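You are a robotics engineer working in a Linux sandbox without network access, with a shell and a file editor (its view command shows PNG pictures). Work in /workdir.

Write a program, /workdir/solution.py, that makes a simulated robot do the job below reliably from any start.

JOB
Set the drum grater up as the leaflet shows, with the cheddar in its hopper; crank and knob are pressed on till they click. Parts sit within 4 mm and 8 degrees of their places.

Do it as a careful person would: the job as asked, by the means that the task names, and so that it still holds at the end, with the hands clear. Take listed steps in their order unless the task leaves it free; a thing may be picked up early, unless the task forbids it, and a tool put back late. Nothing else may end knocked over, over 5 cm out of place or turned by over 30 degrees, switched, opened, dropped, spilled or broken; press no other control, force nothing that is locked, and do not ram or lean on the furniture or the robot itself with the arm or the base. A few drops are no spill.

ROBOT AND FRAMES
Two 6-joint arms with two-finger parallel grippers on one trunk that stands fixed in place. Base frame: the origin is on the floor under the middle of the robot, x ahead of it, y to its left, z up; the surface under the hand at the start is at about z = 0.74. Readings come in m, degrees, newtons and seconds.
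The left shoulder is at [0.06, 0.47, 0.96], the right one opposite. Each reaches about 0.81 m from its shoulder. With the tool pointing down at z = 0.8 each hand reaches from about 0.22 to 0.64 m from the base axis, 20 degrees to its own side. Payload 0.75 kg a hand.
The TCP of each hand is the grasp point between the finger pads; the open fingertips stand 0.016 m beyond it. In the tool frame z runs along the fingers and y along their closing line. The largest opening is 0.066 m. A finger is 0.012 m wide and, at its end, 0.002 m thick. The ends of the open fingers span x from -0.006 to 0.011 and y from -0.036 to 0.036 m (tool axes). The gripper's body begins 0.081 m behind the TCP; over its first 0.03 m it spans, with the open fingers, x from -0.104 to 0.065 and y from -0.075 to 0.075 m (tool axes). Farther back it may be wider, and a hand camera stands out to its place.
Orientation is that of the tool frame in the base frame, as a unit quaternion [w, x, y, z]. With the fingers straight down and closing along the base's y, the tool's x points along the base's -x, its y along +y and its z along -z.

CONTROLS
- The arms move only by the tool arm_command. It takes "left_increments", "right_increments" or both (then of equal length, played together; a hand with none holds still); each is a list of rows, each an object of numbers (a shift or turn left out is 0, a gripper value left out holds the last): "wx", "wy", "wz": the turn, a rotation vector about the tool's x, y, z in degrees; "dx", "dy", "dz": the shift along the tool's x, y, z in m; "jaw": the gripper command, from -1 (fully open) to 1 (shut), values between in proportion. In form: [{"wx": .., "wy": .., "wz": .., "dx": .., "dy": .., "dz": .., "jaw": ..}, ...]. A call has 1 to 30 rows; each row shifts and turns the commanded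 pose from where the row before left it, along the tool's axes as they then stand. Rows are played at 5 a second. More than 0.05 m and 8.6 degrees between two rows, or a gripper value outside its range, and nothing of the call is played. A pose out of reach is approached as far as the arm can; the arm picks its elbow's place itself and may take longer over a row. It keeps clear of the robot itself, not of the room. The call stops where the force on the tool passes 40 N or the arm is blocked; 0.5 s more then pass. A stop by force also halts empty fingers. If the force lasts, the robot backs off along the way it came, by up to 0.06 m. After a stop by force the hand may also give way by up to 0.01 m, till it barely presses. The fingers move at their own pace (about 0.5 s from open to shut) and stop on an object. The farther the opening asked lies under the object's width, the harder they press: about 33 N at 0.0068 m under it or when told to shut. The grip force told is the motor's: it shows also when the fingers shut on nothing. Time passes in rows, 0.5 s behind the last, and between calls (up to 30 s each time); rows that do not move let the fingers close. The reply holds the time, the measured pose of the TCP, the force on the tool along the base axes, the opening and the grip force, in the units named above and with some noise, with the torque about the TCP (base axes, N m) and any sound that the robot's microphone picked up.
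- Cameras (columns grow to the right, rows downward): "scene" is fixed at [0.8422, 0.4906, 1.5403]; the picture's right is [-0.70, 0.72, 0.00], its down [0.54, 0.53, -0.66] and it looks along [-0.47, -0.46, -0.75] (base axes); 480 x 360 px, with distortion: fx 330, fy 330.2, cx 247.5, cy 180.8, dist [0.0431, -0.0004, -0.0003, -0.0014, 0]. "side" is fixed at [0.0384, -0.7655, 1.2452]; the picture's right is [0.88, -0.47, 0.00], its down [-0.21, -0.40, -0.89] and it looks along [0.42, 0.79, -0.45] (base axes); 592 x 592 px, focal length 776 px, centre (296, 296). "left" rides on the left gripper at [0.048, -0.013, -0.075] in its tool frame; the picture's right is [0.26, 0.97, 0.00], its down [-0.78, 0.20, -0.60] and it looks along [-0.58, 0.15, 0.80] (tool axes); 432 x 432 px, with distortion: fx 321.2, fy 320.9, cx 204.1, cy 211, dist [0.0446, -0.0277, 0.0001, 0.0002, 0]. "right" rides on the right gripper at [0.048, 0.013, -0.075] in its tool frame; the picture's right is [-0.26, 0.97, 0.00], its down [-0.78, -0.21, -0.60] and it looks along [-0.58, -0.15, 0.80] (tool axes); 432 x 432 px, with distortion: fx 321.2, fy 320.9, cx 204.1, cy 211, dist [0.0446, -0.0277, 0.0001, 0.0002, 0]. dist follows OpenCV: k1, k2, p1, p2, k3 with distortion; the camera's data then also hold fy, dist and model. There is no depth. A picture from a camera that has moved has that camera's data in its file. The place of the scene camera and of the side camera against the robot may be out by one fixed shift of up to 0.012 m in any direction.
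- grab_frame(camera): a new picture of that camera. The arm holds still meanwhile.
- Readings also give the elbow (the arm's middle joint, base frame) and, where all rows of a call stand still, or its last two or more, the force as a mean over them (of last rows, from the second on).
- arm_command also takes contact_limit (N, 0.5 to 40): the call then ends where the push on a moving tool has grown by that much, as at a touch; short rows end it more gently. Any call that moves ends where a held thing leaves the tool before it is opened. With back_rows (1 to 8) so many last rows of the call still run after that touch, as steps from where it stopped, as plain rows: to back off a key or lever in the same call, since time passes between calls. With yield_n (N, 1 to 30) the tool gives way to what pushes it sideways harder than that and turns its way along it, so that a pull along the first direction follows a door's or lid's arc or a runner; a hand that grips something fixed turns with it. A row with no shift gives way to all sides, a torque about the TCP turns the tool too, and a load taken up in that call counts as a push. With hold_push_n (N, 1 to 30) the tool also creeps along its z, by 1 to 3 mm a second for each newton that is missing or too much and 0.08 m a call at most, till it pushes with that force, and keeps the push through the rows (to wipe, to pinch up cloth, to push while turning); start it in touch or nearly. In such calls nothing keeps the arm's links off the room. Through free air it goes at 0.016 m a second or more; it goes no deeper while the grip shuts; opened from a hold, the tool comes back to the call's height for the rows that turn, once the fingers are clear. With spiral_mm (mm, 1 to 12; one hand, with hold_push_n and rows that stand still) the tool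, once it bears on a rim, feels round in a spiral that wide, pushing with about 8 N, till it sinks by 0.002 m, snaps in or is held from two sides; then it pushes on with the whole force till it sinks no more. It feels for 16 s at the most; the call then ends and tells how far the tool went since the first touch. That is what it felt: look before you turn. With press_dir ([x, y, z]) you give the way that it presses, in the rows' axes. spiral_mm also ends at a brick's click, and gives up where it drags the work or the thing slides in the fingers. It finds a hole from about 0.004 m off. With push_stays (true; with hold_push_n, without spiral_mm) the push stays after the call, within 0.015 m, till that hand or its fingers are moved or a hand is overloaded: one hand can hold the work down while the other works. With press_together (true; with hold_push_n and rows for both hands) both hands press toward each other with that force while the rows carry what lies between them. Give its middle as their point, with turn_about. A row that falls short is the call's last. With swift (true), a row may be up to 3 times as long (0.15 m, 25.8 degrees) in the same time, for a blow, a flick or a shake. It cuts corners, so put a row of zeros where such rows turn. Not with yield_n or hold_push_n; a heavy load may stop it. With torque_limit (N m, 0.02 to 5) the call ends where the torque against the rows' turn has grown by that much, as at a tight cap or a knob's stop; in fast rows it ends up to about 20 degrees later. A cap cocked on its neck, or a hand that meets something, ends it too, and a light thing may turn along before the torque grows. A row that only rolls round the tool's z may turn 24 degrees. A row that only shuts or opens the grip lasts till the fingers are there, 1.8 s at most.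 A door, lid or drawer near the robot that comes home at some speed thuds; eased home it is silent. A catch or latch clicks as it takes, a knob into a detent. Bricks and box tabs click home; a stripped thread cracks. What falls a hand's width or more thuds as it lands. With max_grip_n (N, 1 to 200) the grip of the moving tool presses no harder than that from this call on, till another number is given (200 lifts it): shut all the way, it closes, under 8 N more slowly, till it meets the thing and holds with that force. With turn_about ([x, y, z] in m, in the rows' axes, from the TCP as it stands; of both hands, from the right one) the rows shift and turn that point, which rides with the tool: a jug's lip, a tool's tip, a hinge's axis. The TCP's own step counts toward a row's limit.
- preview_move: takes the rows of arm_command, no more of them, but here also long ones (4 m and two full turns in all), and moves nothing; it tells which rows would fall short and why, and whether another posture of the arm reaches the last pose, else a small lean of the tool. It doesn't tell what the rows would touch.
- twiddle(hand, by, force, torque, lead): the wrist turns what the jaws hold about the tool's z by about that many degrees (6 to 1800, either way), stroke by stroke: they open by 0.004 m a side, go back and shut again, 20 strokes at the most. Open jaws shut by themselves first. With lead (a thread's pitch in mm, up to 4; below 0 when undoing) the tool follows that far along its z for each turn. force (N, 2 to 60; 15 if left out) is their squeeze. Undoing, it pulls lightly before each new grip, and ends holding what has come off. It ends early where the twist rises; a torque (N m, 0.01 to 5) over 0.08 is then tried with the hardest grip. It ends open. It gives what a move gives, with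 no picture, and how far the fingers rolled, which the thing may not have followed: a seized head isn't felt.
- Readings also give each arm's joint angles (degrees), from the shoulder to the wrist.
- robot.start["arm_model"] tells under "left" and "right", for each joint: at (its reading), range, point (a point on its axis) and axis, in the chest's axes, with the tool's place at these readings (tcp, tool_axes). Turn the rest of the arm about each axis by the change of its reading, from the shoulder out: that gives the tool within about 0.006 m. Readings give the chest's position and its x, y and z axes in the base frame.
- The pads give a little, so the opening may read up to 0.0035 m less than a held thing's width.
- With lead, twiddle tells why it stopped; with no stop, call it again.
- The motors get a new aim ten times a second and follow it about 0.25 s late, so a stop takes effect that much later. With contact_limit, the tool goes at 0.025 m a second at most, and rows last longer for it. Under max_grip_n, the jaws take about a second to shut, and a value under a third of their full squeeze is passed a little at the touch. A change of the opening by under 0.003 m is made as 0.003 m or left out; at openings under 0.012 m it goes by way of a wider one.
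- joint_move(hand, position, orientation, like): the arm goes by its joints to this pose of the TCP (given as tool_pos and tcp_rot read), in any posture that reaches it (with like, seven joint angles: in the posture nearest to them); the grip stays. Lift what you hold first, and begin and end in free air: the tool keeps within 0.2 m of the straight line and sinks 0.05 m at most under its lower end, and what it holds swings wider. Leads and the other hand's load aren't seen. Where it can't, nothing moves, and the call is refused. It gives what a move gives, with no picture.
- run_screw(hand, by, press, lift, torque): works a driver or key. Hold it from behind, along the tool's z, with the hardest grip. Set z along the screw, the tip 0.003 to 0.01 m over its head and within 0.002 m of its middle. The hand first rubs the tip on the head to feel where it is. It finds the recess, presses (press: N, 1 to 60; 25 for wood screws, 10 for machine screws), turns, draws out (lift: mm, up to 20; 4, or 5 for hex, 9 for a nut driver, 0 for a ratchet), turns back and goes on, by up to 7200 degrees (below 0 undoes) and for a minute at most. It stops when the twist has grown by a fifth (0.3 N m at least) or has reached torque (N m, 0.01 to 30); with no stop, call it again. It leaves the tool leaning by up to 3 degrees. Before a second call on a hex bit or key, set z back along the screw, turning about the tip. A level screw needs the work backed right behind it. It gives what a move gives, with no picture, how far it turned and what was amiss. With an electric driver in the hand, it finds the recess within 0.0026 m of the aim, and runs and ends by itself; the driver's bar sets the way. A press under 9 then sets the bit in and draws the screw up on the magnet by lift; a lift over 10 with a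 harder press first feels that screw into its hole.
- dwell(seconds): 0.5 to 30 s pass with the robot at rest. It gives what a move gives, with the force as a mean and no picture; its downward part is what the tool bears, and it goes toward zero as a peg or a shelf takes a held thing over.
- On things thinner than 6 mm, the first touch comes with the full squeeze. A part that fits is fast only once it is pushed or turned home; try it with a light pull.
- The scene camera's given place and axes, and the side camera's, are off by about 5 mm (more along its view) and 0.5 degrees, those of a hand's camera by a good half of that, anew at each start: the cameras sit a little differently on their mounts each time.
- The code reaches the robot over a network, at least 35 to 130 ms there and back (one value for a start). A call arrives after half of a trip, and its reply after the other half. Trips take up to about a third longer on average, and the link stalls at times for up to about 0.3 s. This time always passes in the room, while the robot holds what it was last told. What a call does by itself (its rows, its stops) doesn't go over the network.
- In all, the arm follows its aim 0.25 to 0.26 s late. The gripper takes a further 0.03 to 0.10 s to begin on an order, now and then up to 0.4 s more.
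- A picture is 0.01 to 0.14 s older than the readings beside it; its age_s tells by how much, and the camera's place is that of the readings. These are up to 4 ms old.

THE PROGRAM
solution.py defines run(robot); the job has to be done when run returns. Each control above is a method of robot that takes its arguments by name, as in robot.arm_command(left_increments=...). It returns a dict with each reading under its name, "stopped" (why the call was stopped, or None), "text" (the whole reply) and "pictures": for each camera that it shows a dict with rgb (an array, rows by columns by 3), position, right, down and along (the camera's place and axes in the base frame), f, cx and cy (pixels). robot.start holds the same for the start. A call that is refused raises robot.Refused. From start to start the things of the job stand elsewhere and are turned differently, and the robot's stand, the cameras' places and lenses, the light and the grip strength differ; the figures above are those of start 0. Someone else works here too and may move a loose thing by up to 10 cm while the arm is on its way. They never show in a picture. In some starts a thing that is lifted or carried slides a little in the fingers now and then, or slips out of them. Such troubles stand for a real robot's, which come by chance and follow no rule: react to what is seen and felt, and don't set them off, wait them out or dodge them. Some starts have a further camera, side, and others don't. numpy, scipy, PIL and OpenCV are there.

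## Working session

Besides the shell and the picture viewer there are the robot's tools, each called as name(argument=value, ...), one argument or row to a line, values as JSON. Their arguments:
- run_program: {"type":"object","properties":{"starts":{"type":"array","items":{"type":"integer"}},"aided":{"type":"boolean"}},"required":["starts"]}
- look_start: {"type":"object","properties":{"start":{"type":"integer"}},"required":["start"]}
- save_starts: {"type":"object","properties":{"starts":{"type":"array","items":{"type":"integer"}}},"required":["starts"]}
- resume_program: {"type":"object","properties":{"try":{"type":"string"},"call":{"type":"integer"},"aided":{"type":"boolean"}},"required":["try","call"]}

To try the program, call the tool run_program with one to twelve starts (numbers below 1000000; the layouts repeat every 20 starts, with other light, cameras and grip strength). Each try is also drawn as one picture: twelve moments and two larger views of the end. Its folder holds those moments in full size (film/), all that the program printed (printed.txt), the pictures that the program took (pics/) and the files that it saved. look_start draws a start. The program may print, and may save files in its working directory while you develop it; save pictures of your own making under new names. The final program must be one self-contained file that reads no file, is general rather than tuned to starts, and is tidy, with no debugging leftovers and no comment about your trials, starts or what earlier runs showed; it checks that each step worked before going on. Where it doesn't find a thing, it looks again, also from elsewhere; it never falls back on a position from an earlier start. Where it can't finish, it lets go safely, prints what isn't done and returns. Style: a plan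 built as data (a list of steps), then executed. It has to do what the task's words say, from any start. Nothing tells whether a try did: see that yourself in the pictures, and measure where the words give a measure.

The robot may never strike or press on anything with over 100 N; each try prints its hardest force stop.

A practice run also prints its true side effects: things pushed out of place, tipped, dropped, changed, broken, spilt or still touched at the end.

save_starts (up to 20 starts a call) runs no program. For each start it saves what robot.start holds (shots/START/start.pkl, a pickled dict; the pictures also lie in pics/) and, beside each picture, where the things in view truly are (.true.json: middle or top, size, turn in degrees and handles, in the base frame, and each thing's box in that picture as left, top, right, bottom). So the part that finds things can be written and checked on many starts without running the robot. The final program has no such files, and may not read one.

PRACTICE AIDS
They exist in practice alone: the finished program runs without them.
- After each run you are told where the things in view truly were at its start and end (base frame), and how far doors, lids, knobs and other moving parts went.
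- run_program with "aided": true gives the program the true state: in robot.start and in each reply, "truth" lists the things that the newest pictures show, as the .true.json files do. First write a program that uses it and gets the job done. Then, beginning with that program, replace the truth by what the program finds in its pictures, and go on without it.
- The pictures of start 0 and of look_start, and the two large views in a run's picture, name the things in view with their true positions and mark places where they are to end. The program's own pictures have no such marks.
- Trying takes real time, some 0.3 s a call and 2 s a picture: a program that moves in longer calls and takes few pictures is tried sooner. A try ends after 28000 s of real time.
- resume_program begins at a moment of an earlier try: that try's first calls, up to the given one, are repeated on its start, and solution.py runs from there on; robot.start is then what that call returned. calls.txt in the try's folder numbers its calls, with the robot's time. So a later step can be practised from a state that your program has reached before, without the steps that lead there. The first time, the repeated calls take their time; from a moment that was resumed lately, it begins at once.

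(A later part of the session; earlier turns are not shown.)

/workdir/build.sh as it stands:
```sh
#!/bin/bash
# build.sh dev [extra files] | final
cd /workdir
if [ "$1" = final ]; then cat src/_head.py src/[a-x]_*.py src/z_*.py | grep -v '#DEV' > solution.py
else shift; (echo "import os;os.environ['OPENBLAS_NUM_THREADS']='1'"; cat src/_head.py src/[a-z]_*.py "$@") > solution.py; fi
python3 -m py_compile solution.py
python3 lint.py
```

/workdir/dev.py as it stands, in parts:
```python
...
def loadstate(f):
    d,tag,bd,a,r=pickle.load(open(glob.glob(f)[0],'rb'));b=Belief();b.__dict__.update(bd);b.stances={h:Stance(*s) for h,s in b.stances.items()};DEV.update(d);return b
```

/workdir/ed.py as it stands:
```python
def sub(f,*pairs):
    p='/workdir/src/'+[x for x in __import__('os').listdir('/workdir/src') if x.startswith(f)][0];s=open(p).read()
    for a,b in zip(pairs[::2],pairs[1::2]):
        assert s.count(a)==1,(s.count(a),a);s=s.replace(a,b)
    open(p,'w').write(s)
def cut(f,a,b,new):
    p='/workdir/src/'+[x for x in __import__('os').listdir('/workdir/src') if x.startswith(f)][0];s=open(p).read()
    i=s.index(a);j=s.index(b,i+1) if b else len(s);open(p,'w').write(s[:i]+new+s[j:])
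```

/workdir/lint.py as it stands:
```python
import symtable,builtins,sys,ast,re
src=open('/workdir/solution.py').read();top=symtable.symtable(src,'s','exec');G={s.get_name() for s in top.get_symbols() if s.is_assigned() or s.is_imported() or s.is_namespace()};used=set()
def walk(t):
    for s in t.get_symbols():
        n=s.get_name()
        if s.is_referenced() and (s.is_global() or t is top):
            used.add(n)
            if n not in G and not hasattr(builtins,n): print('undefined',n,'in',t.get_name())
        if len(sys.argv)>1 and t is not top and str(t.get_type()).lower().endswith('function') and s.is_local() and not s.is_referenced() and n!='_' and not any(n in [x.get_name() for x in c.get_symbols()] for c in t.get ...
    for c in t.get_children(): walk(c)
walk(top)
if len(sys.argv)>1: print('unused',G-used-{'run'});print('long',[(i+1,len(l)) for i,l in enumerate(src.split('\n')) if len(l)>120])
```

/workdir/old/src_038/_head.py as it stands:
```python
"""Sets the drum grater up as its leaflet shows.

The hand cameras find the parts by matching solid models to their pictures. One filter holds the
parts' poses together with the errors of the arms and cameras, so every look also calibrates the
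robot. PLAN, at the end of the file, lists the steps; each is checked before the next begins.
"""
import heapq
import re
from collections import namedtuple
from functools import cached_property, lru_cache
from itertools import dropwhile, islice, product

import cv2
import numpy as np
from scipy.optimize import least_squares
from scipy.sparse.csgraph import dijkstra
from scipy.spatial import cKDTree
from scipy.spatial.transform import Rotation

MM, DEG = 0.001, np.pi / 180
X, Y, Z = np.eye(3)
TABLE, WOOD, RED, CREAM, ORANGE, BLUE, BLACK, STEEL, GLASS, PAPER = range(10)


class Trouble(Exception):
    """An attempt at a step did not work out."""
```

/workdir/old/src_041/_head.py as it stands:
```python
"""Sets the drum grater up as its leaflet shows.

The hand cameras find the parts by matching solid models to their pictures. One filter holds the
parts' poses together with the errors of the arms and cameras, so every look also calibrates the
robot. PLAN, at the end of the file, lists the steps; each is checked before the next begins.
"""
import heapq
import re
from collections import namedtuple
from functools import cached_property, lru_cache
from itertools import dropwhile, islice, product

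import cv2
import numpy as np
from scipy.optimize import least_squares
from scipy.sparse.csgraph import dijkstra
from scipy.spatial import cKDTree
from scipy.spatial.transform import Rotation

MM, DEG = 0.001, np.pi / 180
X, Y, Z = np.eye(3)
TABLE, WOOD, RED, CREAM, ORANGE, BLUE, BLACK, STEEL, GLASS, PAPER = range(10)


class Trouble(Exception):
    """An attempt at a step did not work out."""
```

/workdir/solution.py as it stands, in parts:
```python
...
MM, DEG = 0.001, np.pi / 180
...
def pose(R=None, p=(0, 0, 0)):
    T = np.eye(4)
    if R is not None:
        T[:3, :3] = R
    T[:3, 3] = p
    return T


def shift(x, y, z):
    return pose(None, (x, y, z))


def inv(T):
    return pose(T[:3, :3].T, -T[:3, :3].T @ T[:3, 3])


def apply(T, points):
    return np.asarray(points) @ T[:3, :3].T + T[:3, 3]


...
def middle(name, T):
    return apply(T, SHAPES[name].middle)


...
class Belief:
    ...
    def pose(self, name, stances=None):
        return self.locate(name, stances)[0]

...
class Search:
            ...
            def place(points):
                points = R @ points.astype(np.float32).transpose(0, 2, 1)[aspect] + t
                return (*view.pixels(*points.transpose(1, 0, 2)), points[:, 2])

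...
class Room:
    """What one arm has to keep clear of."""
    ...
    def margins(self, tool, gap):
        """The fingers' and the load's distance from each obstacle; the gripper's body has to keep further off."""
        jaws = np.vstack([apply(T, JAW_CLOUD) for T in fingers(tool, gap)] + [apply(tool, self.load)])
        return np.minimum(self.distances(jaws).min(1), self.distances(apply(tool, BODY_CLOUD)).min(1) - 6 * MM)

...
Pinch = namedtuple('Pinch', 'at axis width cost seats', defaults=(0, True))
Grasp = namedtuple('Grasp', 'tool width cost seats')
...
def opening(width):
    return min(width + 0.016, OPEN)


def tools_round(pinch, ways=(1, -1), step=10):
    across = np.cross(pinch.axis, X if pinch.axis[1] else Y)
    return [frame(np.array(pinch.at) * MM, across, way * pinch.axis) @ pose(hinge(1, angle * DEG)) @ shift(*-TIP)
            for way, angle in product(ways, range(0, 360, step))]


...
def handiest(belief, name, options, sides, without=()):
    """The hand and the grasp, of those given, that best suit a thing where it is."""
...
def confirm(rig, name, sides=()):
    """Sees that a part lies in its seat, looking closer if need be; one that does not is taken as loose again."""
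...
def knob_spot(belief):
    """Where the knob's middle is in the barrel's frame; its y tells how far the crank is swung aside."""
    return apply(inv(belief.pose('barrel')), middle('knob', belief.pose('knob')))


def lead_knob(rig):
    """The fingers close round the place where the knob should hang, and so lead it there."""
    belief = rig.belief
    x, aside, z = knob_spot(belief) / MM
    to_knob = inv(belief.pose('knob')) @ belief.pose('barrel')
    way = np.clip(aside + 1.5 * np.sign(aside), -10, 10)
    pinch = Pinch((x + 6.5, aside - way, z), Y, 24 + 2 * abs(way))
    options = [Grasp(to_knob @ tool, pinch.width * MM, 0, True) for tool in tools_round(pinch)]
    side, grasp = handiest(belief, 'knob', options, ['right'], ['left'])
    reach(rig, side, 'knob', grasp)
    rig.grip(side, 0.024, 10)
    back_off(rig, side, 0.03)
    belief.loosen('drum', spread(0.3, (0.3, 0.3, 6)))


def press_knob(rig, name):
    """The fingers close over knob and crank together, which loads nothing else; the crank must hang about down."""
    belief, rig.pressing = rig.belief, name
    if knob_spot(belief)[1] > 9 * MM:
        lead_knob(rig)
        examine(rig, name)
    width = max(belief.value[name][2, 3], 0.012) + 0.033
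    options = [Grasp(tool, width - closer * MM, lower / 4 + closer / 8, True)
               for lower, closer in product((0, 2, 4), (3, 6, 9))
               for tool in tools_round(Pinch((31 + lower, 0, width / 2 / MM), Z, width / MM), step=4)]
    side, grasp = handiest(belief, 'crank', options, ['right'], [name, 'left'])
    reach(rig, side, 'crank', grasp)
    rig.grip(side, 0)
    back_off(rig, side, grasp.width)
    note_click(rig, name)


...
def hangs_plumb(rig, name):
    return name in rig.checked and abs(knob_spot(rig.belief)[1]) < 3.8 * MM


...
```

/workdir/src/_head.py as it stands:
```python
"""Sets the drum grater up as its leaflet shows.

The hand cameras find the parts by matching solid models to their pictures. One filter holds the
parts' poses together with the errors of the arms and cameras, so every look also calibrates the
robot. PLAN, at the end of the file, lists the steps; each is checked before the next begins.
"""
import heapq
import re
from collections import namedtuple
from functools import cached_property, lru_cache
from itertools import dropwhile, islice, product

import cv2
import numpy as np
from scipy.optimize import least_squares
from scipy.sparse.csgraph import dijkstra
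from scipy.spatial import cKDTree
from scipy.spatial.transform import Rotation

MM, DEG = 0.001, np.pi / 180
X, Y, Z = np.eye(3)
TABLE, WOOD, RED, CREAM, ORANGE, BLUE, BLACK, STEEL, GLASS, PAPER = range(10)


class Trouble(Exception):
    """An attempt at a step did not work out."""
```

```bash
cd /workdir && cp solution.py old/solution_043.py && cat > e.py <<'E'
from ed import *
sub('m_', '''    """Where the knob's middle is in the barrel's frame; its y tells how far the crank is swung aside."""
    return apply(inv(belief.pose('barrel')), middle('knob', belief.pose('knob')))
''', '''    """Where the knob's middle is in the base's frame; its y tells how far it hangs aside of its place."""
    return apply(inv(belief.pose('base')), middle('knob', belief.pose('knob')))
''', "to_knob = inv(belief.pose('knob')) @ belief.pose('barrel')", "to_knob = inv(belief.pose('knob')) @ belief.pose('base')",
"if knob_spot(belief)[1] > 9 * MM:", "if knob_spot(belief)[1] > 8 * MM:",
"""        lead_knob(rig)
        confirm(rig, 'knob')
""", """        rig.checked.discard('grater')
        lead_knob(rig)
        confirm(rig, 'knob')
""")
sub('z_', "abs(knob_spot(rig.belief)[1]) < 3.8 * MM", "abs(knob_spot(rig.belief)[1]) < 2.8 * MM")
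E
python3 e.py; cat > t50.py <<'E'
from dev import *
VERB[0]=0
for d in sorted(glob.glob('runs/040_*')+glob.glob('runs/031_*')):
    f=sorted(glob.glob(d+'/state_*.pk'))[-1];belief=loadstate(f)
    x, aside, z = knob_spot(belief) / MM
    to_knob = inv(belief.pose('knob')) @ belief.pose('base')
    way = np.clip(aside + 1.5 * np.sign(aside), -10, 10)
    pinch = Pinch((x + 6.5, aside - way, z), Y, 24 + 2 * abs(way))
    options = [Grasp(to_knob @ tool, pinch.width * MM, 0, True) for tool in tools_round(pinch)]
    side, g = handiest(belief, 'knob', options, ['right'], ['left']);T=belief.pose('knob')@g.tool
    r=Room(belief,'right',('knob','left'));m=np.min([r.margins(T@shift(0,0,-b),opening(g.width)) for b in (0,.02,.045)],0)
    print(f[5:],np.round([x,aside,z],1),T[:3,2],{n:round(v*1000) for n,v in zip(r.solids,m) if v<0.02})
E
python3 t50.py; grep "== state" runs/031_start31/log.txt | tail -3
```

```text
031_start22/state_485.pk [111.1   1.   61.3] [ 0.05  0.5  -0.87] {'crank': 16, 'hopper': 14, 'pusher': 13}
031_start24/state_657.pk [112.3   2.   61.5] [ 0.03  0.5  -0.87] {'crank': 16, 'hopper': 14, 'pusher': 13}
031_start25/state_444.pk [111.7   2.4  61.6] [ 0.05  0.5  -0.87] {'crank': 16, 'hopper': 13, 'pusher': 13}
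031_start26/state_419.pk [111.5   0.1  61.3] [ 0.03  0.5  -0.87] {'crank': 16, 'hopper': 14, 'pusher': 12}
031_start27/state_437.pk [110.9   0.5  61.6] [-0.06  0.5  -0.87] {'crank': 16, 'hopper': 14, 'pusher': 13}
031_start28/state_434.pk [111.4   4.8  61.4] [ 0.07  0.5  -0.87] {'crank': 16, 'hopper': 12, 'cheddar': 19, 'pusher': 12}
031_start31/state_490.pk [112.1  -2.1  61.6] [ 0.02  0.5  -0.87] {'crank': 16, 'hopper': 14, 'pusher': 12}
031_start35/state_457.pk [111.5  -1.7  61.4] [ 0.02  0.5  -0.87] {'crank': 16, 'hopper': 13, 'pusher': 12}
040_start62/state_526.pk [110.9  -0.5  61.5] [ 0.05  0.5  -0.87] {'crank': 16, 'hopper': 13, 'pusher': 12}
040_start63/state_447.pk [111.9  -2.1  61.5] [ 0.04  0.5  -0.87] {'crank': 16, 'hopper': 13, 'pusher': 12}
040_start64/state_485.pk [111.7  -0.9  61.2] [ 0.03  0.5  -0.87] {'crank': 16, 'hopper': 14, 'pusher': 13}
040_start65/state_462.pk [111.7   1.9  61.6] [ 0.01  0.5  -0.87] {'crank': 16, 'hopper': 14, 'pusher': 12}
040_start68/state_481.pk [111.7  -0.8  61.5] [ 0.01  0.5  -0.87] {'crank': 16, 'hopper': 14, 'pusher': 13}
040_start75/state_490.pk [111.7  -0.1  61.5] [ 0.05  0.5  -0.87] {'crank': 16, 'hopper': 14, 'pusher': 13}
040_start76/state_491.pk [110.6   1.5  61.5] [-0.03  0.5  -0.87] {'crank': 16, 'hopper': 13, 'cheddar': 19, 'pusher': 11}
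040_start78/state_463.pk [112.   -0.5  61.4] [ 0.01  0.5  -0.87] {'crank': 16, 'hopper': 13, 'pusher': 13}
== state pusher call 459 t 913.3 cpu 136 wall 1212
== state grater call 475 t 946.0 cpu 142 wall 1265
== state end call 490 t 999.0 cpu 151 wall 1324
```

```bash
cd /workdir && ./build.sh dev && echo /workdir/runs/031_start28/state_434.pk > resume.txt
```

```text
(no output)
```

resume_program(
  try="031_start28",
  call=434,
  aided=true,
)

```text
start 28: the program ran to its end; ended at 993 s after 32 calls; force stops 0; side effects: none; picture: runs/044_start28/film.png
truly, at the start (base frame, m): grater base middle [0.531, 0.049, 0.757], turned -88.0 degrees; grater post middle [0.549, -0.119, 0.791], turned -112.0 degrees; grater barrel middle [0.542, 0.209, 0.798], turned -22.0 degrees; grating drum middle [0.379, 0.342, 0.779], turned 91.0 degrees; grater hopper middle [0.483, -0.213, 0.778], turned -174.0 degrees; cheddar block middle [0.352, -0.286, 0.773], turned 90.0 degrees; grater pusher middle [0.624, -0.233, 0.761], turned -177.0 degrees; small blue bowl middle [0.53, 0.399, 0.775], turned 39.0 degrees; grater crank middle [0.389, -0.138, 0.764], turned 1.0 degrees; grater knob middle [0.377, -0.22, 0.764], turned 1.0 degrees; prep board middle [0.443, -0.227, 0.746], turned -89.0 degrees; prep board middle [0.438, 0.296, 0.75], turned -89.0 degrees; grater leaflet middle [0.719, 0.078, 0.873], turned -85.0 degrees
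truly, at the end (base frame, m): grater base middle [0.391, 0.032, 0.757], turned -97.0 degrees; grater post middle [0.386, -0.007, 0.791], turned -96.0 degrees; grater barrel middle [0.385, -0.011, 0.86], turned -96.0 degrees; grating drum middle [0.385, -0.011, 0.863], turned 172.0 degrees; grater hopper middle [0.386, -0.007, 0.922], turned -6.0 degrees; cheddar block middle [0.387, -0.008, 0.909], turned -9.0 degrees; grater pusher middle [0.385, -0.006, 0.96], turned 174.0 degrees; small blue bowl middle [0.396, 0.069, 0.775], turned -132.0 degrees; grater crank middle [0.379, -0.066, 0.832], turned 172.0 degrees; grater knob middle [0.376, -0.077, 0.801], turned -6.0 degrees; prep board middle [0.438, 0.296, 0.75], turned -89.0 degrees; prep board middle [0.444, -0.227, 0.746], turned -89.0 degrees
The grater is set up.
```

```bash
cd /workdir && grep "SWING\|TROUBLE\|SCORE\|== state" runs/044_start28/log.txt | cut -c1-250; ./build.sh final && python3 lint2.py; grep -c "say(\|DEV\|dev_\|open(\|pickle\|truth" solution.py; cp -r src old/src_045
```

```text
== state crank call 434 t 897.9 cpu 1 wall 1002
SWING 4.509231274805958 ((1.2), 1)
SWING -0.613450551215422 ((-1.5), 2)
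== state grater call 449 t 935.1 cpu 8 wall 1058
== state end call 464 t 987.8 cpu 18 wall 1121
SCORE base -97.0 bowl 1,0,0 | post -1,-0,0 y1 | barrel -1,-1,0 y1 | drum -1,-1,-1 | crank -1,0,-1 | knob -1,-2,-1 | hopper -1,-0,0 y1 | cheddar 0,1,0 y-2 | pusher -2,-1,-0 y1 roll ((-1.5), 2) {'crank', 'knob'}
defs []
attrs set()
globals set()
imports []
0
```

run_program(
  starts=[128,129,130,131,132,133,141,135],
)

```text
start 128: the program ran to its end; ended at 1095 s after 495 calls; force stops 0; side effects: none; picture: runs/045_start128/film.png
truly, at the start (base frame, m): grater base middle [0.531, 0.049, 0.757], turned -88.0 degrees; grater post middle [0.549, -0.119, 0.791], turned -112.0 degrees; grater barrel middle [0.542, 0.209, 0.798], turned -22.0 degrees; grating drum middle [0.379, 0.342, 0.779], turned 91.0 degrees; grater hopper middle [0.483, -0.213, 0.778], turned -174.0 degrees; cheddar block middle [0.352, -0.286, 0.773], turned 90.0 degrees; grater pusher middle [0.624, -0.233, 0.761], turned -177.0 degrees; small blue bowl middle [0.53, 0.399, 0.775], turned 39.0 degrees; grater crank middle [0.389, -0.138, 0.764], turned 1.0 degrees; grater knob middle [0.377, -0.22, 0.764], turned 1.0 degrees; prep board middle [0.443, -0.227, 0.746], turned -89.0 degrees; prep board middle [0.438, 0.296, 0.75], turned -89.0 degrees
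truly, at the end (base frame, m): grater base middle [0.381, 0.025, 0.757], turned -93.0 degrees; grater post middle [0.379, -0.015, 0.791], turned -93.0 degrees; grater barrel middle [0.379, -0.019, 0.86], turned -93.0 degrees; grating drum middle [0.38, -0.017, 0.863], turned 31.0 degrees; grater hopper middle [0.379, -0.015, 0.922], turned -3.0 degrees; cheddar block middle [0.379, -0.014, 0.909], turned -3.0 degrees; grater pusher middle [0.379, -0.014, 0.96], turned 177.0 degrees; small blue bowl middle [0.382, 0.063, 0.775], turned 14.0 degrees; grater crank middle [0.377, -0.073, 0.832], turned 13.0 degrees; grater knob middle [0.376, -0.084, 0.801], turned -1.0 degrees; prep board middle [0.437, 0.296, 0.75], turned -89.0 degrees; prep board middle [0.444, -0.227, 0.746], turned -89.0 degrees
Trouble: the arm stopped: stopped in row 8 (left hand): the held thing left the tool; the commanded pose is now the measured one
Trouble: the arm stopped: stopped in row 7 (left hand): the held thing left the tool; the commanded pose is now the measured one
The grater is set up.

start 129: the program ran to its end; ended at 968 s after 432 calls; force stops 0; side effects: none; picture: runs/045_start129/film.png
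truly, at the start (base frame, m): grater base middle [0.462, -0.04, 0.757], turned -92.0 degrees; grater post middle [0.432, -0.202, 0.791], turned -82.0 degrees; grater barrel middle [0.483, 0.23, 0.798], turned 82.0 degrees; grating drum middle [0.356, 0.272, 0.779], turned 89.0 degrees; grater hopper middle [0.495, -0.325, 0.778], turned -19.0 degrees; cheddar block middle [0.395, -0.352, 0.773], turned -22.0 degrees; grater pusher middle [0.454, -0.403, 0.782], turned -92.0 degrees; small blue bowl middle [0.358, 0.14, 0.775], turned 74.0 degrees; grater crank middle [0.341, -0.217, 0.764], turned -2.0 degrees; grater knob middle [0.325, -0.298, 0.764], turned -2.0 degrees; prep board middle [0.391, -0.309, 0.746], turned -92.0 degrees; prep board middle [0.414, 0.224, 0.75], turned -91.0 degrees; grater leaflet middle [0.666, -0.033, 0.873], turned -86.0 degrees
truly, at the end (base frame, m): grater base middle [0.395, -0.023, 0.757], turned -88.0 degrees; grater post middle [0.396, -0.063, 0.791], turned -178.0 degrees; grater barrel middle [0.397, -0.067, 0.86], turned -89.0 degrees; grating drum middle [0.397, -0.067, 0.863], turned 141.0 degrees; grater hopper middle [0.397, -0.062, 0.922], turned -179.0 degrees; cheddar block middle [0.398, -0.062, 0.909], turned -89.0 degrees; grater pusher middle [0.398, -0.062, 0.96], turned -178.0 degrees; small blue bowl middle [0.395, 0.014, 0.775], turned -146.0 degrees; grater crank middle [0.397, -0.122, 0.832], turned 179.0 degrees; grater knob middle [0.396, -0.134, 0.801], turned -179.0 degrees; prep board middle [0.391, -0.309, 0.746], turned -92.0 degrees; prep board middle [0.414, 0.224, 0.75], turned -91.0 degrees
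The grater is set up.

start 130: the program ran to its end; ended at 958 s after 438 calls; force stops 0; side effects: none; picture: runs/045_start130/film.png
truly, at the start (base frame, m): grater base middle [0.463, 0.153, 0.757], turned -105.0 degrees; grater post middle [0.549, -0.023, 0.762], turned -90.0 degrees; grater barrel middle [0.39, 0.321, 0.798], turned -21.0 degrees; grating drum middle [0.323, 0.475, 0.779], turned 84.0 degrees; grater hopper middle [0.444, -0.142, 0.778], turned 59.0 degrees; cheddar block middle [0.341, -0.179, 0.773], turned -44.0 degrees; grater pusher middle [0.456, -0.219, 0.782], turned -92.0 degrees; small blue bowl middle [0.483, 0.535, 0.775], turned -73.0 degrees; grater crank middle [0.343, -0.033, 0.764], turned -2.0 degrees; grater knob middle [0.327, -0.115, 0.764], turned -2.0 degrees; prep board middle [0.393, -0.125, 0.746], turned -92.0 degrees; prep board middle [0.376, 0.422, 0.75], turned -96.0 degrees; grater leaflet middle [0.675, 0.155, 0.873], turned -90.0 degrees
truly, at the end (base frame, m): grater base middle [0.389, 0.126, 0.757], turned -88.0 degrees; grater post middle [0.391, 0.086, 0.791], turned 2.0 degrees; grater barrel middle [0.391, 0.082, 0.86], turned -89.0 degrees; grating drum middle [0.391, 0.082, 0.863], turned 166.0 degrees; grater hopper middle [0.392, 0.086, 0.922], turned -179.0 degrees; cheddar block middle [0.392, 0.087, 0.909], turned -89.0 degrees; grater pusher middle [0.393, 0.086, 0.96], turned -88.0 degrees; small blue bowl middle [0.388, 0.163, 0.775], turned 65.0 degrees; grater crank middle [0.392, 0.027, 0.832], turned 176.0 degrees; grater knob middle [0.392, 0.015, 0.801], turned 2.0 degrees; prep board middle [0.376, 0.422, 0.75], turned -96.0 degrees
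The grater is set up.

start 131: the program ran to its end; ended at 1126 s after 521 calls; force stops 0; side effects: none; picture: runs/045_start131/film.png
truly, at the start (base frame, m): grater base middle [0.499, 0.042, 0.757], turned 96.0 degrees; grater post middle [0.499, -0.196, 0.791], turned 134.0 degrees; grater barrel middle [0.366, 0.243, 0.798], turned -81.0 degrees; grating drum middle [0.39, 0.371, 0.779], turned 83.0 degrees; grater hopper middle [0.475, -0.279, 0.778], turned 105.0 degrees; cheddar block middle [0.347, -0.3, 0.773], turned 130.0 degrees; grater pusher middle [0.624, -0.306, 0.761], turned 57.0 degrees; small blue bowl middle [0.543, 0.451, 0.772], turned 144.0 degrees; grater crank middle [0.396, -0.127, 0.764], turned 0.0 degrees; grater knob middle [0.383, -0.209, 0.764], turned 0.0 degrees; prep board middle [0.449, -0.217, 0.746], turned -90.0 degrees; prep board middle [0.441, 0.316, 0.75], turned -97.0 degrees; grater leaflet middle [0.72, 0.039, 0.873], turned -91.0 degrees
truly, at the end (base frame, m): grater base middle [0.38, 0.025, 0.757], turned -95.0 degrees; grater post middle [0.376, -0.015, 0.791], turned 175.0 degrees; grater barrel middle [0.376, -0.019, 0.86], turned -95.0 degrees; grating drum middle [0.375, -0.019, 0.863], turned 13.0 degrees; grater hopper middle [0.376, -0.014, 0.922], turned -5.0 degrees; cheddar block middle [0.374, -0.012, 0.909], turned -5.0 degrees; grater pusher middle [0.374, -0.014, 0.96], turned 84.0 degrees; small blue bowl middle [0.384, 0.062, 0.775], turned -5.0 degrees; grater crank middle [0.37, -0.074, 0.832], turned 102.0 degrees; grater knob middle [0.369, -0.086, 0.801], turned -5.0 degrees; prep board middle [0.441, 0.316, 0.75], turned -97.0 degrees; prep board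 middle [0.449, -0.217, 0.746], turned -90.0 degrees
Trouble: the arm stopped: stopped in row 8 (left hand): the held thing left the tool; the commanded pose is now the measured one
The grater is set up.

start 132: the program ran to its end; ended at 954 s after 445 calls; force stops 0; side effects: none; picture: runs/045_start132/film.png
truly, at the start (base frame, m): grater base middle [0.481, 0.01, 0.757], turned -99.0 degrees; grater post middle [0.484, -0.102, 0.763], turned 175.0 degrees; grater barrel middle [0.398, 0.393, 0.798], turned -176.0 degrees; grating drum middle [0.304, 0.318, 0.779], turned 93.0 degrees; grater hopper middle [0.469, -0.355, 0.778], turned 61.0 degrees; cheddar block middle [0.317, -0.317, 0.773], turned 114.0 degrees; grater pusher middle [0.389, -0.371, 0.782], turned 8.0 degrees; small blue bowl middle [0.318, 0.165, 0.775], turned -178.0 degrees; grater crank middle [0.349, -0.173, 0.764], turned -5.0 degrees; grater knob middle [0.33, -0.253, 0.764], turned -5.0 degrees; prep board middle [0.395, -0.267, 0.746], turned -95.0 degrees; prep board middle [0.364, 0.273, 0.75], turned -87.0 degrees; grater leaflet middle [0.673, 0.016, 0.873], turned -93.0 degrees
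truly, at the end (base frame, m): grater base middle [0.387, 0.024, 0.757], turned -93.0 degrees; grater post middle [0.385, -0.015, 0.791], turned 177.0 degrees; grater barrel middle [0.385, -0.019, 0.86], turned -92.0 degrees; grating drum middle [0.385, -0.019, 0.863], turned 177.0 degrees; grater hopper middle [0.385, -0.015, 0.922], turned -2.0 degrees; cheddar block middle [0.384, -0.014, 0.909], turned -1.0 degrees; grater pusher middle [0.384, -0.014, 0.96], turned -92.0 degrees; small blue bowl middle [0.389, 0.061, 0.775], turned -18.0 degrees; grater crank middle [0.382, -0.075, 0.832], turned 177.0 degrees; grater knob middle [0.38, -0.086, 0.801], turned -2.0 degrees; prep board middle [0.364, 0.273, 0.75], turned -87.0 degrees; prep board middle [0.395, -0.268, 0.746], turned -95.0 degrees
The grater is set up.

start 133: the program ran to its end; ended at 973 s after 445 calls; force stops 0; side effects: none; picture: runs/045_start133/film.png
truly, at the start (base frame, m): grater base middle [0.458, 0.113, 0.757], turned -95.0 degrees; grater post middle [0.538, 0.004, 0.756], turned -128.0 degrees; grater barrel middle [0.377, 0.312, 0.798], turned -73.0 degrees; grating drum middle [0.295, 0.426, 0.779], turned 90.0 degrees; grater hopper middle [0.403, -0.162, 0.778], turned 126.0 degrees; cheddar block middle [0.306, -0.233, 0.773], turned -7.0 degrees; grater pusher middle [0.465, -0.259, 0.782], turned -90.0 degrees; small blue bowl middle [0.427, 0.495, 0.775], turned -27.0 degrees; grater crank middle [0.346, -0.077, 0.764], turned 0.0 degrees; grater knob middle [0.333, -0.159, 0.764], turned 0.0 degrees; prep board middle [0.399, -0.167, 0.746], turned -90.0 degrees; prep board middle [0.353, 0.378, 0.75], turned -90.0 degrees; grater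 leaflet middle [0.672, 0.105, 0.873], turned -90.0 degrees
truly, at the end (base frame, m): grater base middle [0.39, 0.082, 0.757], turned -91.0 degrees; grater post middle [0.39, 0.043, 0.791], turned -91.0 degrees; grater barrel middle [0.39, 0.039, 0.86], turned -91.0 degrees; grating drum middle [0.39, 0.039, 0.863], turned 2.0 degrees; grater hopper middle [0.39, 0.043, 0.922], turned -91.0 degrees; cheddar block middle [0.391, 0.044, 0.909], turned 180.0 degrees; grater pusher middle [0.392, 0.044, 0.96], turned 89.0 degrees; small blue bowl middle [0.391, 0.12, 0.775], turned 73.0 degrees; grater crank middle [0.389, -0.016, 0.832], turned 8.0 degrees; grater knob middle [0.389, -0.028, 0.801], turned 178.0 degrees; prep board middle [0.353, 0.378, 0.75], turned -90.0 degrees
The grater is set up.

start 141: the program ran to its end; ended at 1000 s after 471 calls; force stops 0; side effects: none; picture: runs/045_start141/film.png
truly, at the start (base frame, m): grater base middle [0.488, 0.068, 0.757], turned -25.0 degrees; grater post middle [0.596, -0.075, 0.76], turned -12.0 degrees; grater barrel middle [0.394, 0.267, 0.798], turned 104.0 degrees; grating drum middle [0.411, 0.404, 0.779], turned 74.0 degrees; grater hopper middle [0.556, -0.202, 0.778], turned 104.0 degrees; cheddar block middle [0.393, -0.275, 0.773], turned -96.0 degrees; grater pusher middle [0.453, -0.268, 0.782], turned -98.0 degrees; small blue bowl middle [0.545, 0.316, 0.775], turned -143.0 degrees; grater crank middle [0.392, -0.125, 0.764], turned 3.0 degrees; grater knob middle [0.383, -0.207, 0.764], turned 3.0 degrees; prep board middle [0.45, -0.212, 0.746], turned -87.0 degrees; prep board middle [0.453, 0.342, 0.75], turned -106.0 degrees; grater leaflet middle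 [0.725, 0.055, 0.873], turned -90.0 degrees
truly, at the end (base frame, m): grater base middle [0.389, 0.032, 0.757], turned -90.0 degrees; grater post middle [0.389, -0.008, 0.791], turned 89.0 degrees; grater barrel middle [0.389, -0.011, 0.86], turned -91.0 degrees; grating drum middle [0.389, -0.011, 0.863], turned 173.0 degrees; grater hopper middle [0.389, -0.007, 0.922], turned 179.0 degrees; cheddar block middle [0.391, -0.009, 0.909], turned 179.0 degrees; grater pusher middle [0.39, -0.007, 0.96], turned 179.0 degrees; small blue bowl middle [0.389, 0.07, 0.775], turned -149.0 degrees; grater crank middle [0.388, -0.066, 0.832], turned 172.0 degrees; grater knob middle [0.387, -0.078, 0.801], turned 178.0 degrees; prep board middle [0.453, 0.342, 0.75], turned -106.0 degrees
The grater is set up.

start 135: the program ran to its end; ended at 947 s after 430 calls; force stops 0; side effects: none; picture: runs/045_start135/film.png
truly, at the start (base frame, m): grater base middle [0.492, 0.047, 0.757], turned -74.0 degrees; grater post middle [0.433, -0.193, 0.791], turned -165.0 degrees; grater barrel middle [0.38, 0.258, 0.798], turned 102.0 degrees; grating drum middle [0.394, 0.38, 0.779], turned 82.0 degrees; grater hopper middle [0.523, -0.297, 0.778], turned 165.0 degrees; cheddar block middle [0.428, -0.26, 0.773], turned -178.0 degrees; grater pusher middle [0.448, -0.321, 0.782], turned 93.0 degrees; small blue bowl middle [0.567, 0.441, 0.775], turned 171.0 degrees; grater crank middle [0.371, -0.145, 0.764], turned 5.0 degrees; grater knob middle [0.365, -0.227, 0.764], turned 5.0 degrees; prep board middle [0.432, -0.23, 0.746], turned -85.0 degrees
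truly, at the end (base frame, m): grater base middle [0.392, 0.036, 0.757], turned -95.0 degrees; grater post middle [0.388, -0.004, 0.791], turned -95.0 degrees; grater barrel middle [0.388, -0.008, 0.86], turned -95.0 degrees; grating drum middle [0.388, -0.008, 0.863], turned 172.0 degrees; grater hopper middle [0.389, -0.004, 0.922], turned -5.0 degrees; cheddar block middle [0.387, -0.003, 0.909], turned -5.0 degrees; grater pusher middle [0.388, -0.004, 0.96], turned -6.0 degrees; small blue bowl middle [0.396, 0.073, 0.775], turned 131.0 degrees; grater crank middle [0.382, -0.063, 0.832], turned 171.0 degrees; grater knob middle [0.381, -0.075, 0.801], turned -6.0 degrees; prep board middle [0.445, 0.325, 0.75], turned -98.0 degrees; prep board middle [0.432, -0.23, 0.746], turned -85.0 degrees
The grater is set up.
```

run_program(
  starts=[134,136,137,138,139,140],
)

```text
start 134: the program ran to its end; ended at 985 s after 395 calls; force stops 0; side effects: none; picture: runs/046_start134/film.png
truly, at the start (base frame, m): grater base middle [0.478, 0.089, 0.757], turned -103.0 degrees; grater post middle [0.434, -0.109, 0.791], turned 127.0 degrees; grater barrel middle [0.504, 0.318, 0.798], turned -142.0 degrees; grating drum middle [0.351, 0.434, 0.779], turned 83.0 degrees; grater hopper middle [0.527, -0.159, 0.775], turned -136.0 degrees; cheddar block middle [0.431, -0.195, 0.773], turned -58.0 degrees; grater pusher middle [0.445, -0.258, 0.782], turned -91.0 degrees; small blue bowl middle [0.366, 0.293, 0.775], turned -56.0 degrees; grater crank middle [0.341, -0.084, 0.764], turned 4.0 degrees; grater knob middle [0.334, -0.167, 0.764], turned 4.0 degrees; prep board middle [0.401, -0.17, 0.746], turned -86.0 degrees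; prep board middle [0.402, 0.379, 0.75], turned -97.0 degrees; grater leaflet middle [0.671, 0.1, 0.873], turned -92.0 degrees
truly, at the end (base frame, m): grater base middle [0.378, 0.075, 0.757], turned -92.0 degrees; grater post middle [0.377, 0.035, 0.791], turned 178.0 degrees; grater barrel middle [0.378, 0.031, 0.86], turned -92.0 degrees; grating drum middle [0.377, 0.031, 0.863], turned 6.0 degrees; grater hopper middle [0.378, 0.035, 0.922], turned -92.0 degrees; cheddar block middle [0.379, 0.035, 0.909], turned 88.0 degrees; grater pusher middle [0.379, 0.036, 0.96], turned 88.0 degrees; small blue bowl middle [0.38, 0.112, 0.775], turned 73.0 degrees; grater crank middle [0.376, -0.025, 0.832], turned 4.0 degrees; grater knob middle [0.376, -0.036, 0.801], turned -1.0 degrees; prep board middle [0.402, 0.379, 0.75], turned -97.0 degrees
The grater is set up.

start 136: the program ran to its end; ended at 1312 s after 517 calls; force stops 0; side effects: none; picture: runs/046_start136/film.png
truly, at the start (base frame, m): grater base middle [0.427, 0.108, 0.757], turned -99.0 degrees; grater post middle [0.35, -0.006, 0.756], turned -79.0 degrees; grater barrel middle [0.376, 0.307, 0.798], turned 16.0 degrees; grating drum middle [0.335, 0.463, 0.779], turned 81.0 degrees; grater hopper middle [0.419, -0.166, 0.778], turned 27.0 degrees; cheddar block middle [0.44, -0.221, 0.773], turned -74.0 degrees; grater pusher middle [0.513, -0.262, 0.782], turned 100.0 degrees; small blue bowl middle [0.465, 0.51, 0.775], turned -91.0 degrees; grater crank middle [0.318, -0.117, 0.764], turned 15.0 degrees; grater knob middle [0.327, -0.199, 0.764], turned 15.0 degrees; prep board middle [0.393, -0.191, 0.746], turned -75.0 degrees; prep board middle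 [0.385, 0.407, 0.75], turned -99.0 degrees; grater leaflet middle [0.674, 0.034, 0.873], turned -85.0 degrees
truly, at the end (base frame, m): grater base middle [0.392, 0.064, 0.757], turned -87.0 degrees; grater post middle [0.394, 0.025, 0.791], turned -177.0 degrees; grater barrel middle [0.395, 0.021, 0.86], turned -87.0 degrees; grating drum middle [0.395, 0.021, 0.863], turned 6.0 degrees; grater hopper middle [0.395, 0.025, 0.922], turned 3.0 degrees; cheddar block middle [0.393, 0.023, 0.909], turned 93.0 degrees; grater pusher middle [0.394, 0.026, 0.96], turned -87.0 degrees; small blue bowl middle [0.39, 0.102, 0.775], turned 49.0 degrees; grater crank middle [0.398, -0.035, 0.832], turned 6.0 degrees; grater knob middle [0.399, -0.046, 0.801], turned 3.0 degrees; prep board middle [0.385, 0.407, 0.75], turned -99.0 degrees; prep board middle [0.393, -0.19, 0.746], turned -75.0 degrees
Trouble: the arm stopped: stopped in row 10 (left hand): the held thing left the tool; the commanded pose is now the measured one
The grater is set up.

start 137: the program ran to its end; ended at 1044 s after 420 calls; force stops 0; side effects: none; picture: runs/046_start137/film.png
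truly, at the start (base frame, m): grater base middle [0.494, 0.047, 0.757], turned -101.0 degrees; grater post middle [0.451, -0.195, 0.791], turned 150.0 degrees; grater barrel middle [0.429, 0.253, 0.798], turned 63.0 degrees; grating drum middle [0.371, 0.391, 0.779], turned 82.0 degrees; grater hopper middle [0.544, -0.239, 0.778], turned -30.0 degrees; cheddar block middle [0.346, -0.263, 0.773], turned 130.0 degrees; grater pusher middle [0.462, -0.315, 0.782], turned 107.0 degrees; small blue bowl middle [0.563, 0.425, 0.772], turned -147.0 degrees; grater crank middle [0.406, -0.124, 0.764], turned -5.0 degrees; grater knob middle [0.386, -0.204, 0.764], turned -5.0 degrees; prep board middle [0.451, -0.218, 0.746], turned -95.0 degrees; prep board middle [0.422, 0.336, 0.75], turned -98.0 degrees; grater leaflet middle [0.718, 0.013, 0.873], turned -84.0 degrees
truly, at the end (base frame, m): grater base middle [0.394, 0.034, 0.757], turned -93.0 degrees; grater post middle [0.392, -0.006, 0.791], turned 177.0 degrees; grater barrel middle [0.392, -0.01, 0.86], turned -93.0 degrees; grating drum middle [0.392, -0.009, 0.863], turned 3.0 degrees; grater hopper middle [0.392, -0.006, 0.922], turned -3.0 degrees; cheddar block middle [0.394, -0.005, 0.909], turned -3.0 degrees; grater pusher middle [0.393, -0.007, 0.96], turned 87.0 degrees; small blue bowl middle [0.396, 0.072, 0.775], turned 172.0 degrees; grater crank middle [0.389, -0.065, 0.832], turned 15.0 degrees; grater knob middle [0.389, -0.076, 0.801], turned -3.0 degrees; prep board middle [0.422, 0.336, 0.75], turned -98.0 degrees; prep board middle [0.451, -0.218, 0.746], turned -95.0 degrees
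The grater is set up.

start 138: the program ran to its end; ended at 1173 s after 458 calls; force stops 0; side effects: none; picture: runs/046_start138/film.png
truly, at the start (base frame, m): grater base middle [0.442, 0.078, 0.757], turned -88.0 degrees; grater post middle [0.41, -0.292, 0.791], turned -146.0 degrees; grater barrel middle [0.499, 0.291, 0.798], turned -115.0 degrees; grating drum middle [0.329, 0.452, 0.779], turned 89.0 degrees; grater hopper middle [0.39, -0.152, 0.778], turned 93.0 degrees; cheddar block middle [0.51, -0.166, 0.773], turned -120.0 degrees; grater pusher middle [0.584, -0.25, 0.761], turned 82.0 degrees; small blue bowl middle [0.474, 0.491, 0.775], turned -137.0 degrees; grater crank middle [0.346, -0.077, 0.764], turned 0.0 degrees; grater knob middle [0.333, -0.159, 0.764], turned 0.0 degrees; prep board middle [0.399, -0.167, 0.746], turned -90.0 degrees; prep board middle [0.386, 0.403, 0.75], turned -91.0 degrees; grater leaflet middle [0.674, 0.105, 0.873], turned -90.0 degrees
truly, at the end (base frame, m): grater base middle [0.375, 0.083, 0.757], turned -87.0 degrees; grater post middle [0.377, 0.044, 0.791], turned 93.0 degrees; grater barrel middle [0.378, 0.04, 0.86], turned -88.0 degrees; grating drum middle [0.378, 0.04, 0.863], turned 178.0 degrees; grater hopper middle [0.378, 0.044, 0.922], turned 92.0 degrees; cheddar block middle [0.377, 0.044, 0.909], turned 1.0 degrees; grater pusher middle [0.376, 0.043, 0.96], turned 92.0 degrees; small blue bowl middle [0.374, 0.121, 0.775], turned 164.0 degrees; grater crank middle [0.379, -0.016, 0.832], turned 178.0 degrees; grater knob middle [0.379, -0.028, 0.801], turned 2.0 degrees; prep board middle [0.386, 0.403, 0.75], turned -91.0 degrees
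Trouble: the base is no longer where it was
The grater is set up.

start 139: the program ran to its end; ended at 1067 s after 435 calls; force stops 0; side effects: none; picture: runs/046_start139/film.png
truly, at the start (base frame, m): grater base middle [0.431, 0.091, 0.757], turned -93.0 degrees; grater post middle [0.451, -0.093, 0.791], turned 50.0 degrees; grater barrel middle [0.331, 0.278, 0.798], turned 35.0 degrees; grating drum middle [0.308, 0.429, 0.779], turned 82.0 degrees; grater hopper middle [0.583, -0.19, 0.763], turned 89.0 degrees; cheddar block middle [0.315, -0.271, 0.773], turned -70.0 degrees; grater pusher middle [0.431, -0.242, 0.782], turned -75.0 degrees; small blue bowl middle [0.455, 0.411, 0.775], turned -120.0 degrees; grater crank middle [0.339, -0.086, 0.764], turned 3.0 degrees; grater knob middle [0.33, -0.168, 0.764], turned 3.0 degrees; prep board middle [0.396, -0.173, 0.746], turned -87.0 degrees; prep board middle [0.359, 0.374, 0.75], turned -98.0 degrees; grater leaflet middle [0.674, 0.054, 0.873], turned -89.0 degrees
truly, at the end (base frame, m): grater base middle [0.378, 0.073, 0.757], turned -90.0 degrees; grater post middle [0.378, 0.033, 0.791], turned 90.0 degrees; grater barrel middle [0.379, 0.03, 0.86], turned -90.0 degrees; grating drum middle [0.379, 0.03, 0.863], turned 175.0 degrees; grater hopper middle [0.378, 0.034, 0.922], turned -180.0 degrees; cheddar block middle [0.377, 0.035, 0.909], turned -179.0 degrees; grater pusher middle [0.377, 0.035, 0.96], turned 90.0 degrees; small blue bowl middle [0.379, 0.111, 0.775], turned 27.0 degrees; grater crank middle [0.378, -0.026, 0.832], turned 175.0 degrees; grater knob middle [0.378, -0.037, 0.801], turned 0.0 degrees; prep board middle [0.359, 0.374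, 0.75], turned -98.0 degrees
The grater is set up.

start 140: the program ran to its end; ended at 1086 s after 431 calls; force stops 0; side effects: none; picture: runs/046_start140/film.png
truly, at the start (base frame, m): grater base middle [0.431, 0.005, 0.757], turned 2.0 degrees; grater post middle [0.423, -0.15, 0.791], turned -3.0 degrees; grater barrel middle [0.423, 0.248, 0.798], turned 9.0 degrees; grating drum middle [0.339, 0.355, 0.779], turned 83.0 degrees; grater hopper middle [0.469, -0.297, 0.778], turned -128.0 degrees; cheddar block middle [0.344, -0.359, 0.773], turned -72.0 degrees; grater pusher middle [0.402, -0.36, 0.782], turned -72.0 degrees; small blue bowl middle [0.507, 0.361, 0.775], turned 145.0 degrees; grater crank middle [0.333, -0.182, 0.764], turned 6.0 degrees; grater knob middle [0.329, -0.264, 0.764], turned 6.0 degrees; prep board middle [0.396, -0.265, 0.746], turned -84.0 degrees; grater leaflet middle [0.667, 0.063, 0.873], turned -85.0 degrees; prep board middle [0.391, 0.3, 0.75], turned -97.0 degrees
truly, at the end (base frame, m): grater base middle [0.378, 0.03, 0.757], turned -88.0 degrees; grater post middle [0.379, -0.01, 0.791], turned -178.0 degrees; grater barrel middle [0.379, -0.014, 0.86], turned -88.0 degrees; grating drum middle [0.379, -0.014, 0.863], turned 178.0 degrees; grater hopper middle [0.379, -0.01, 0.922], turned 92.0 degrees; cheddar block middle [0.378, -0.009, 0.909], turned -178.0 degrees; grater pusher middle [0.378, -0.009, 0.96], turned -178.0 degrees; small blue bowl middle [0.377, 0.067, 0.775], turned 98.0 degrees; grater crank middle [0.381, -0.069, 0.832], turned 177.0 degrees; grater knob middle [0.381, -0.081, 0.801], turned 2.0 degrees; prep board middle [0.391, 0.3, 0.75],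 turned -97.0 degrees; prep board middle [0.396, -0.265, 0.746], turned -84.0 degrees
The grater is set up.
```

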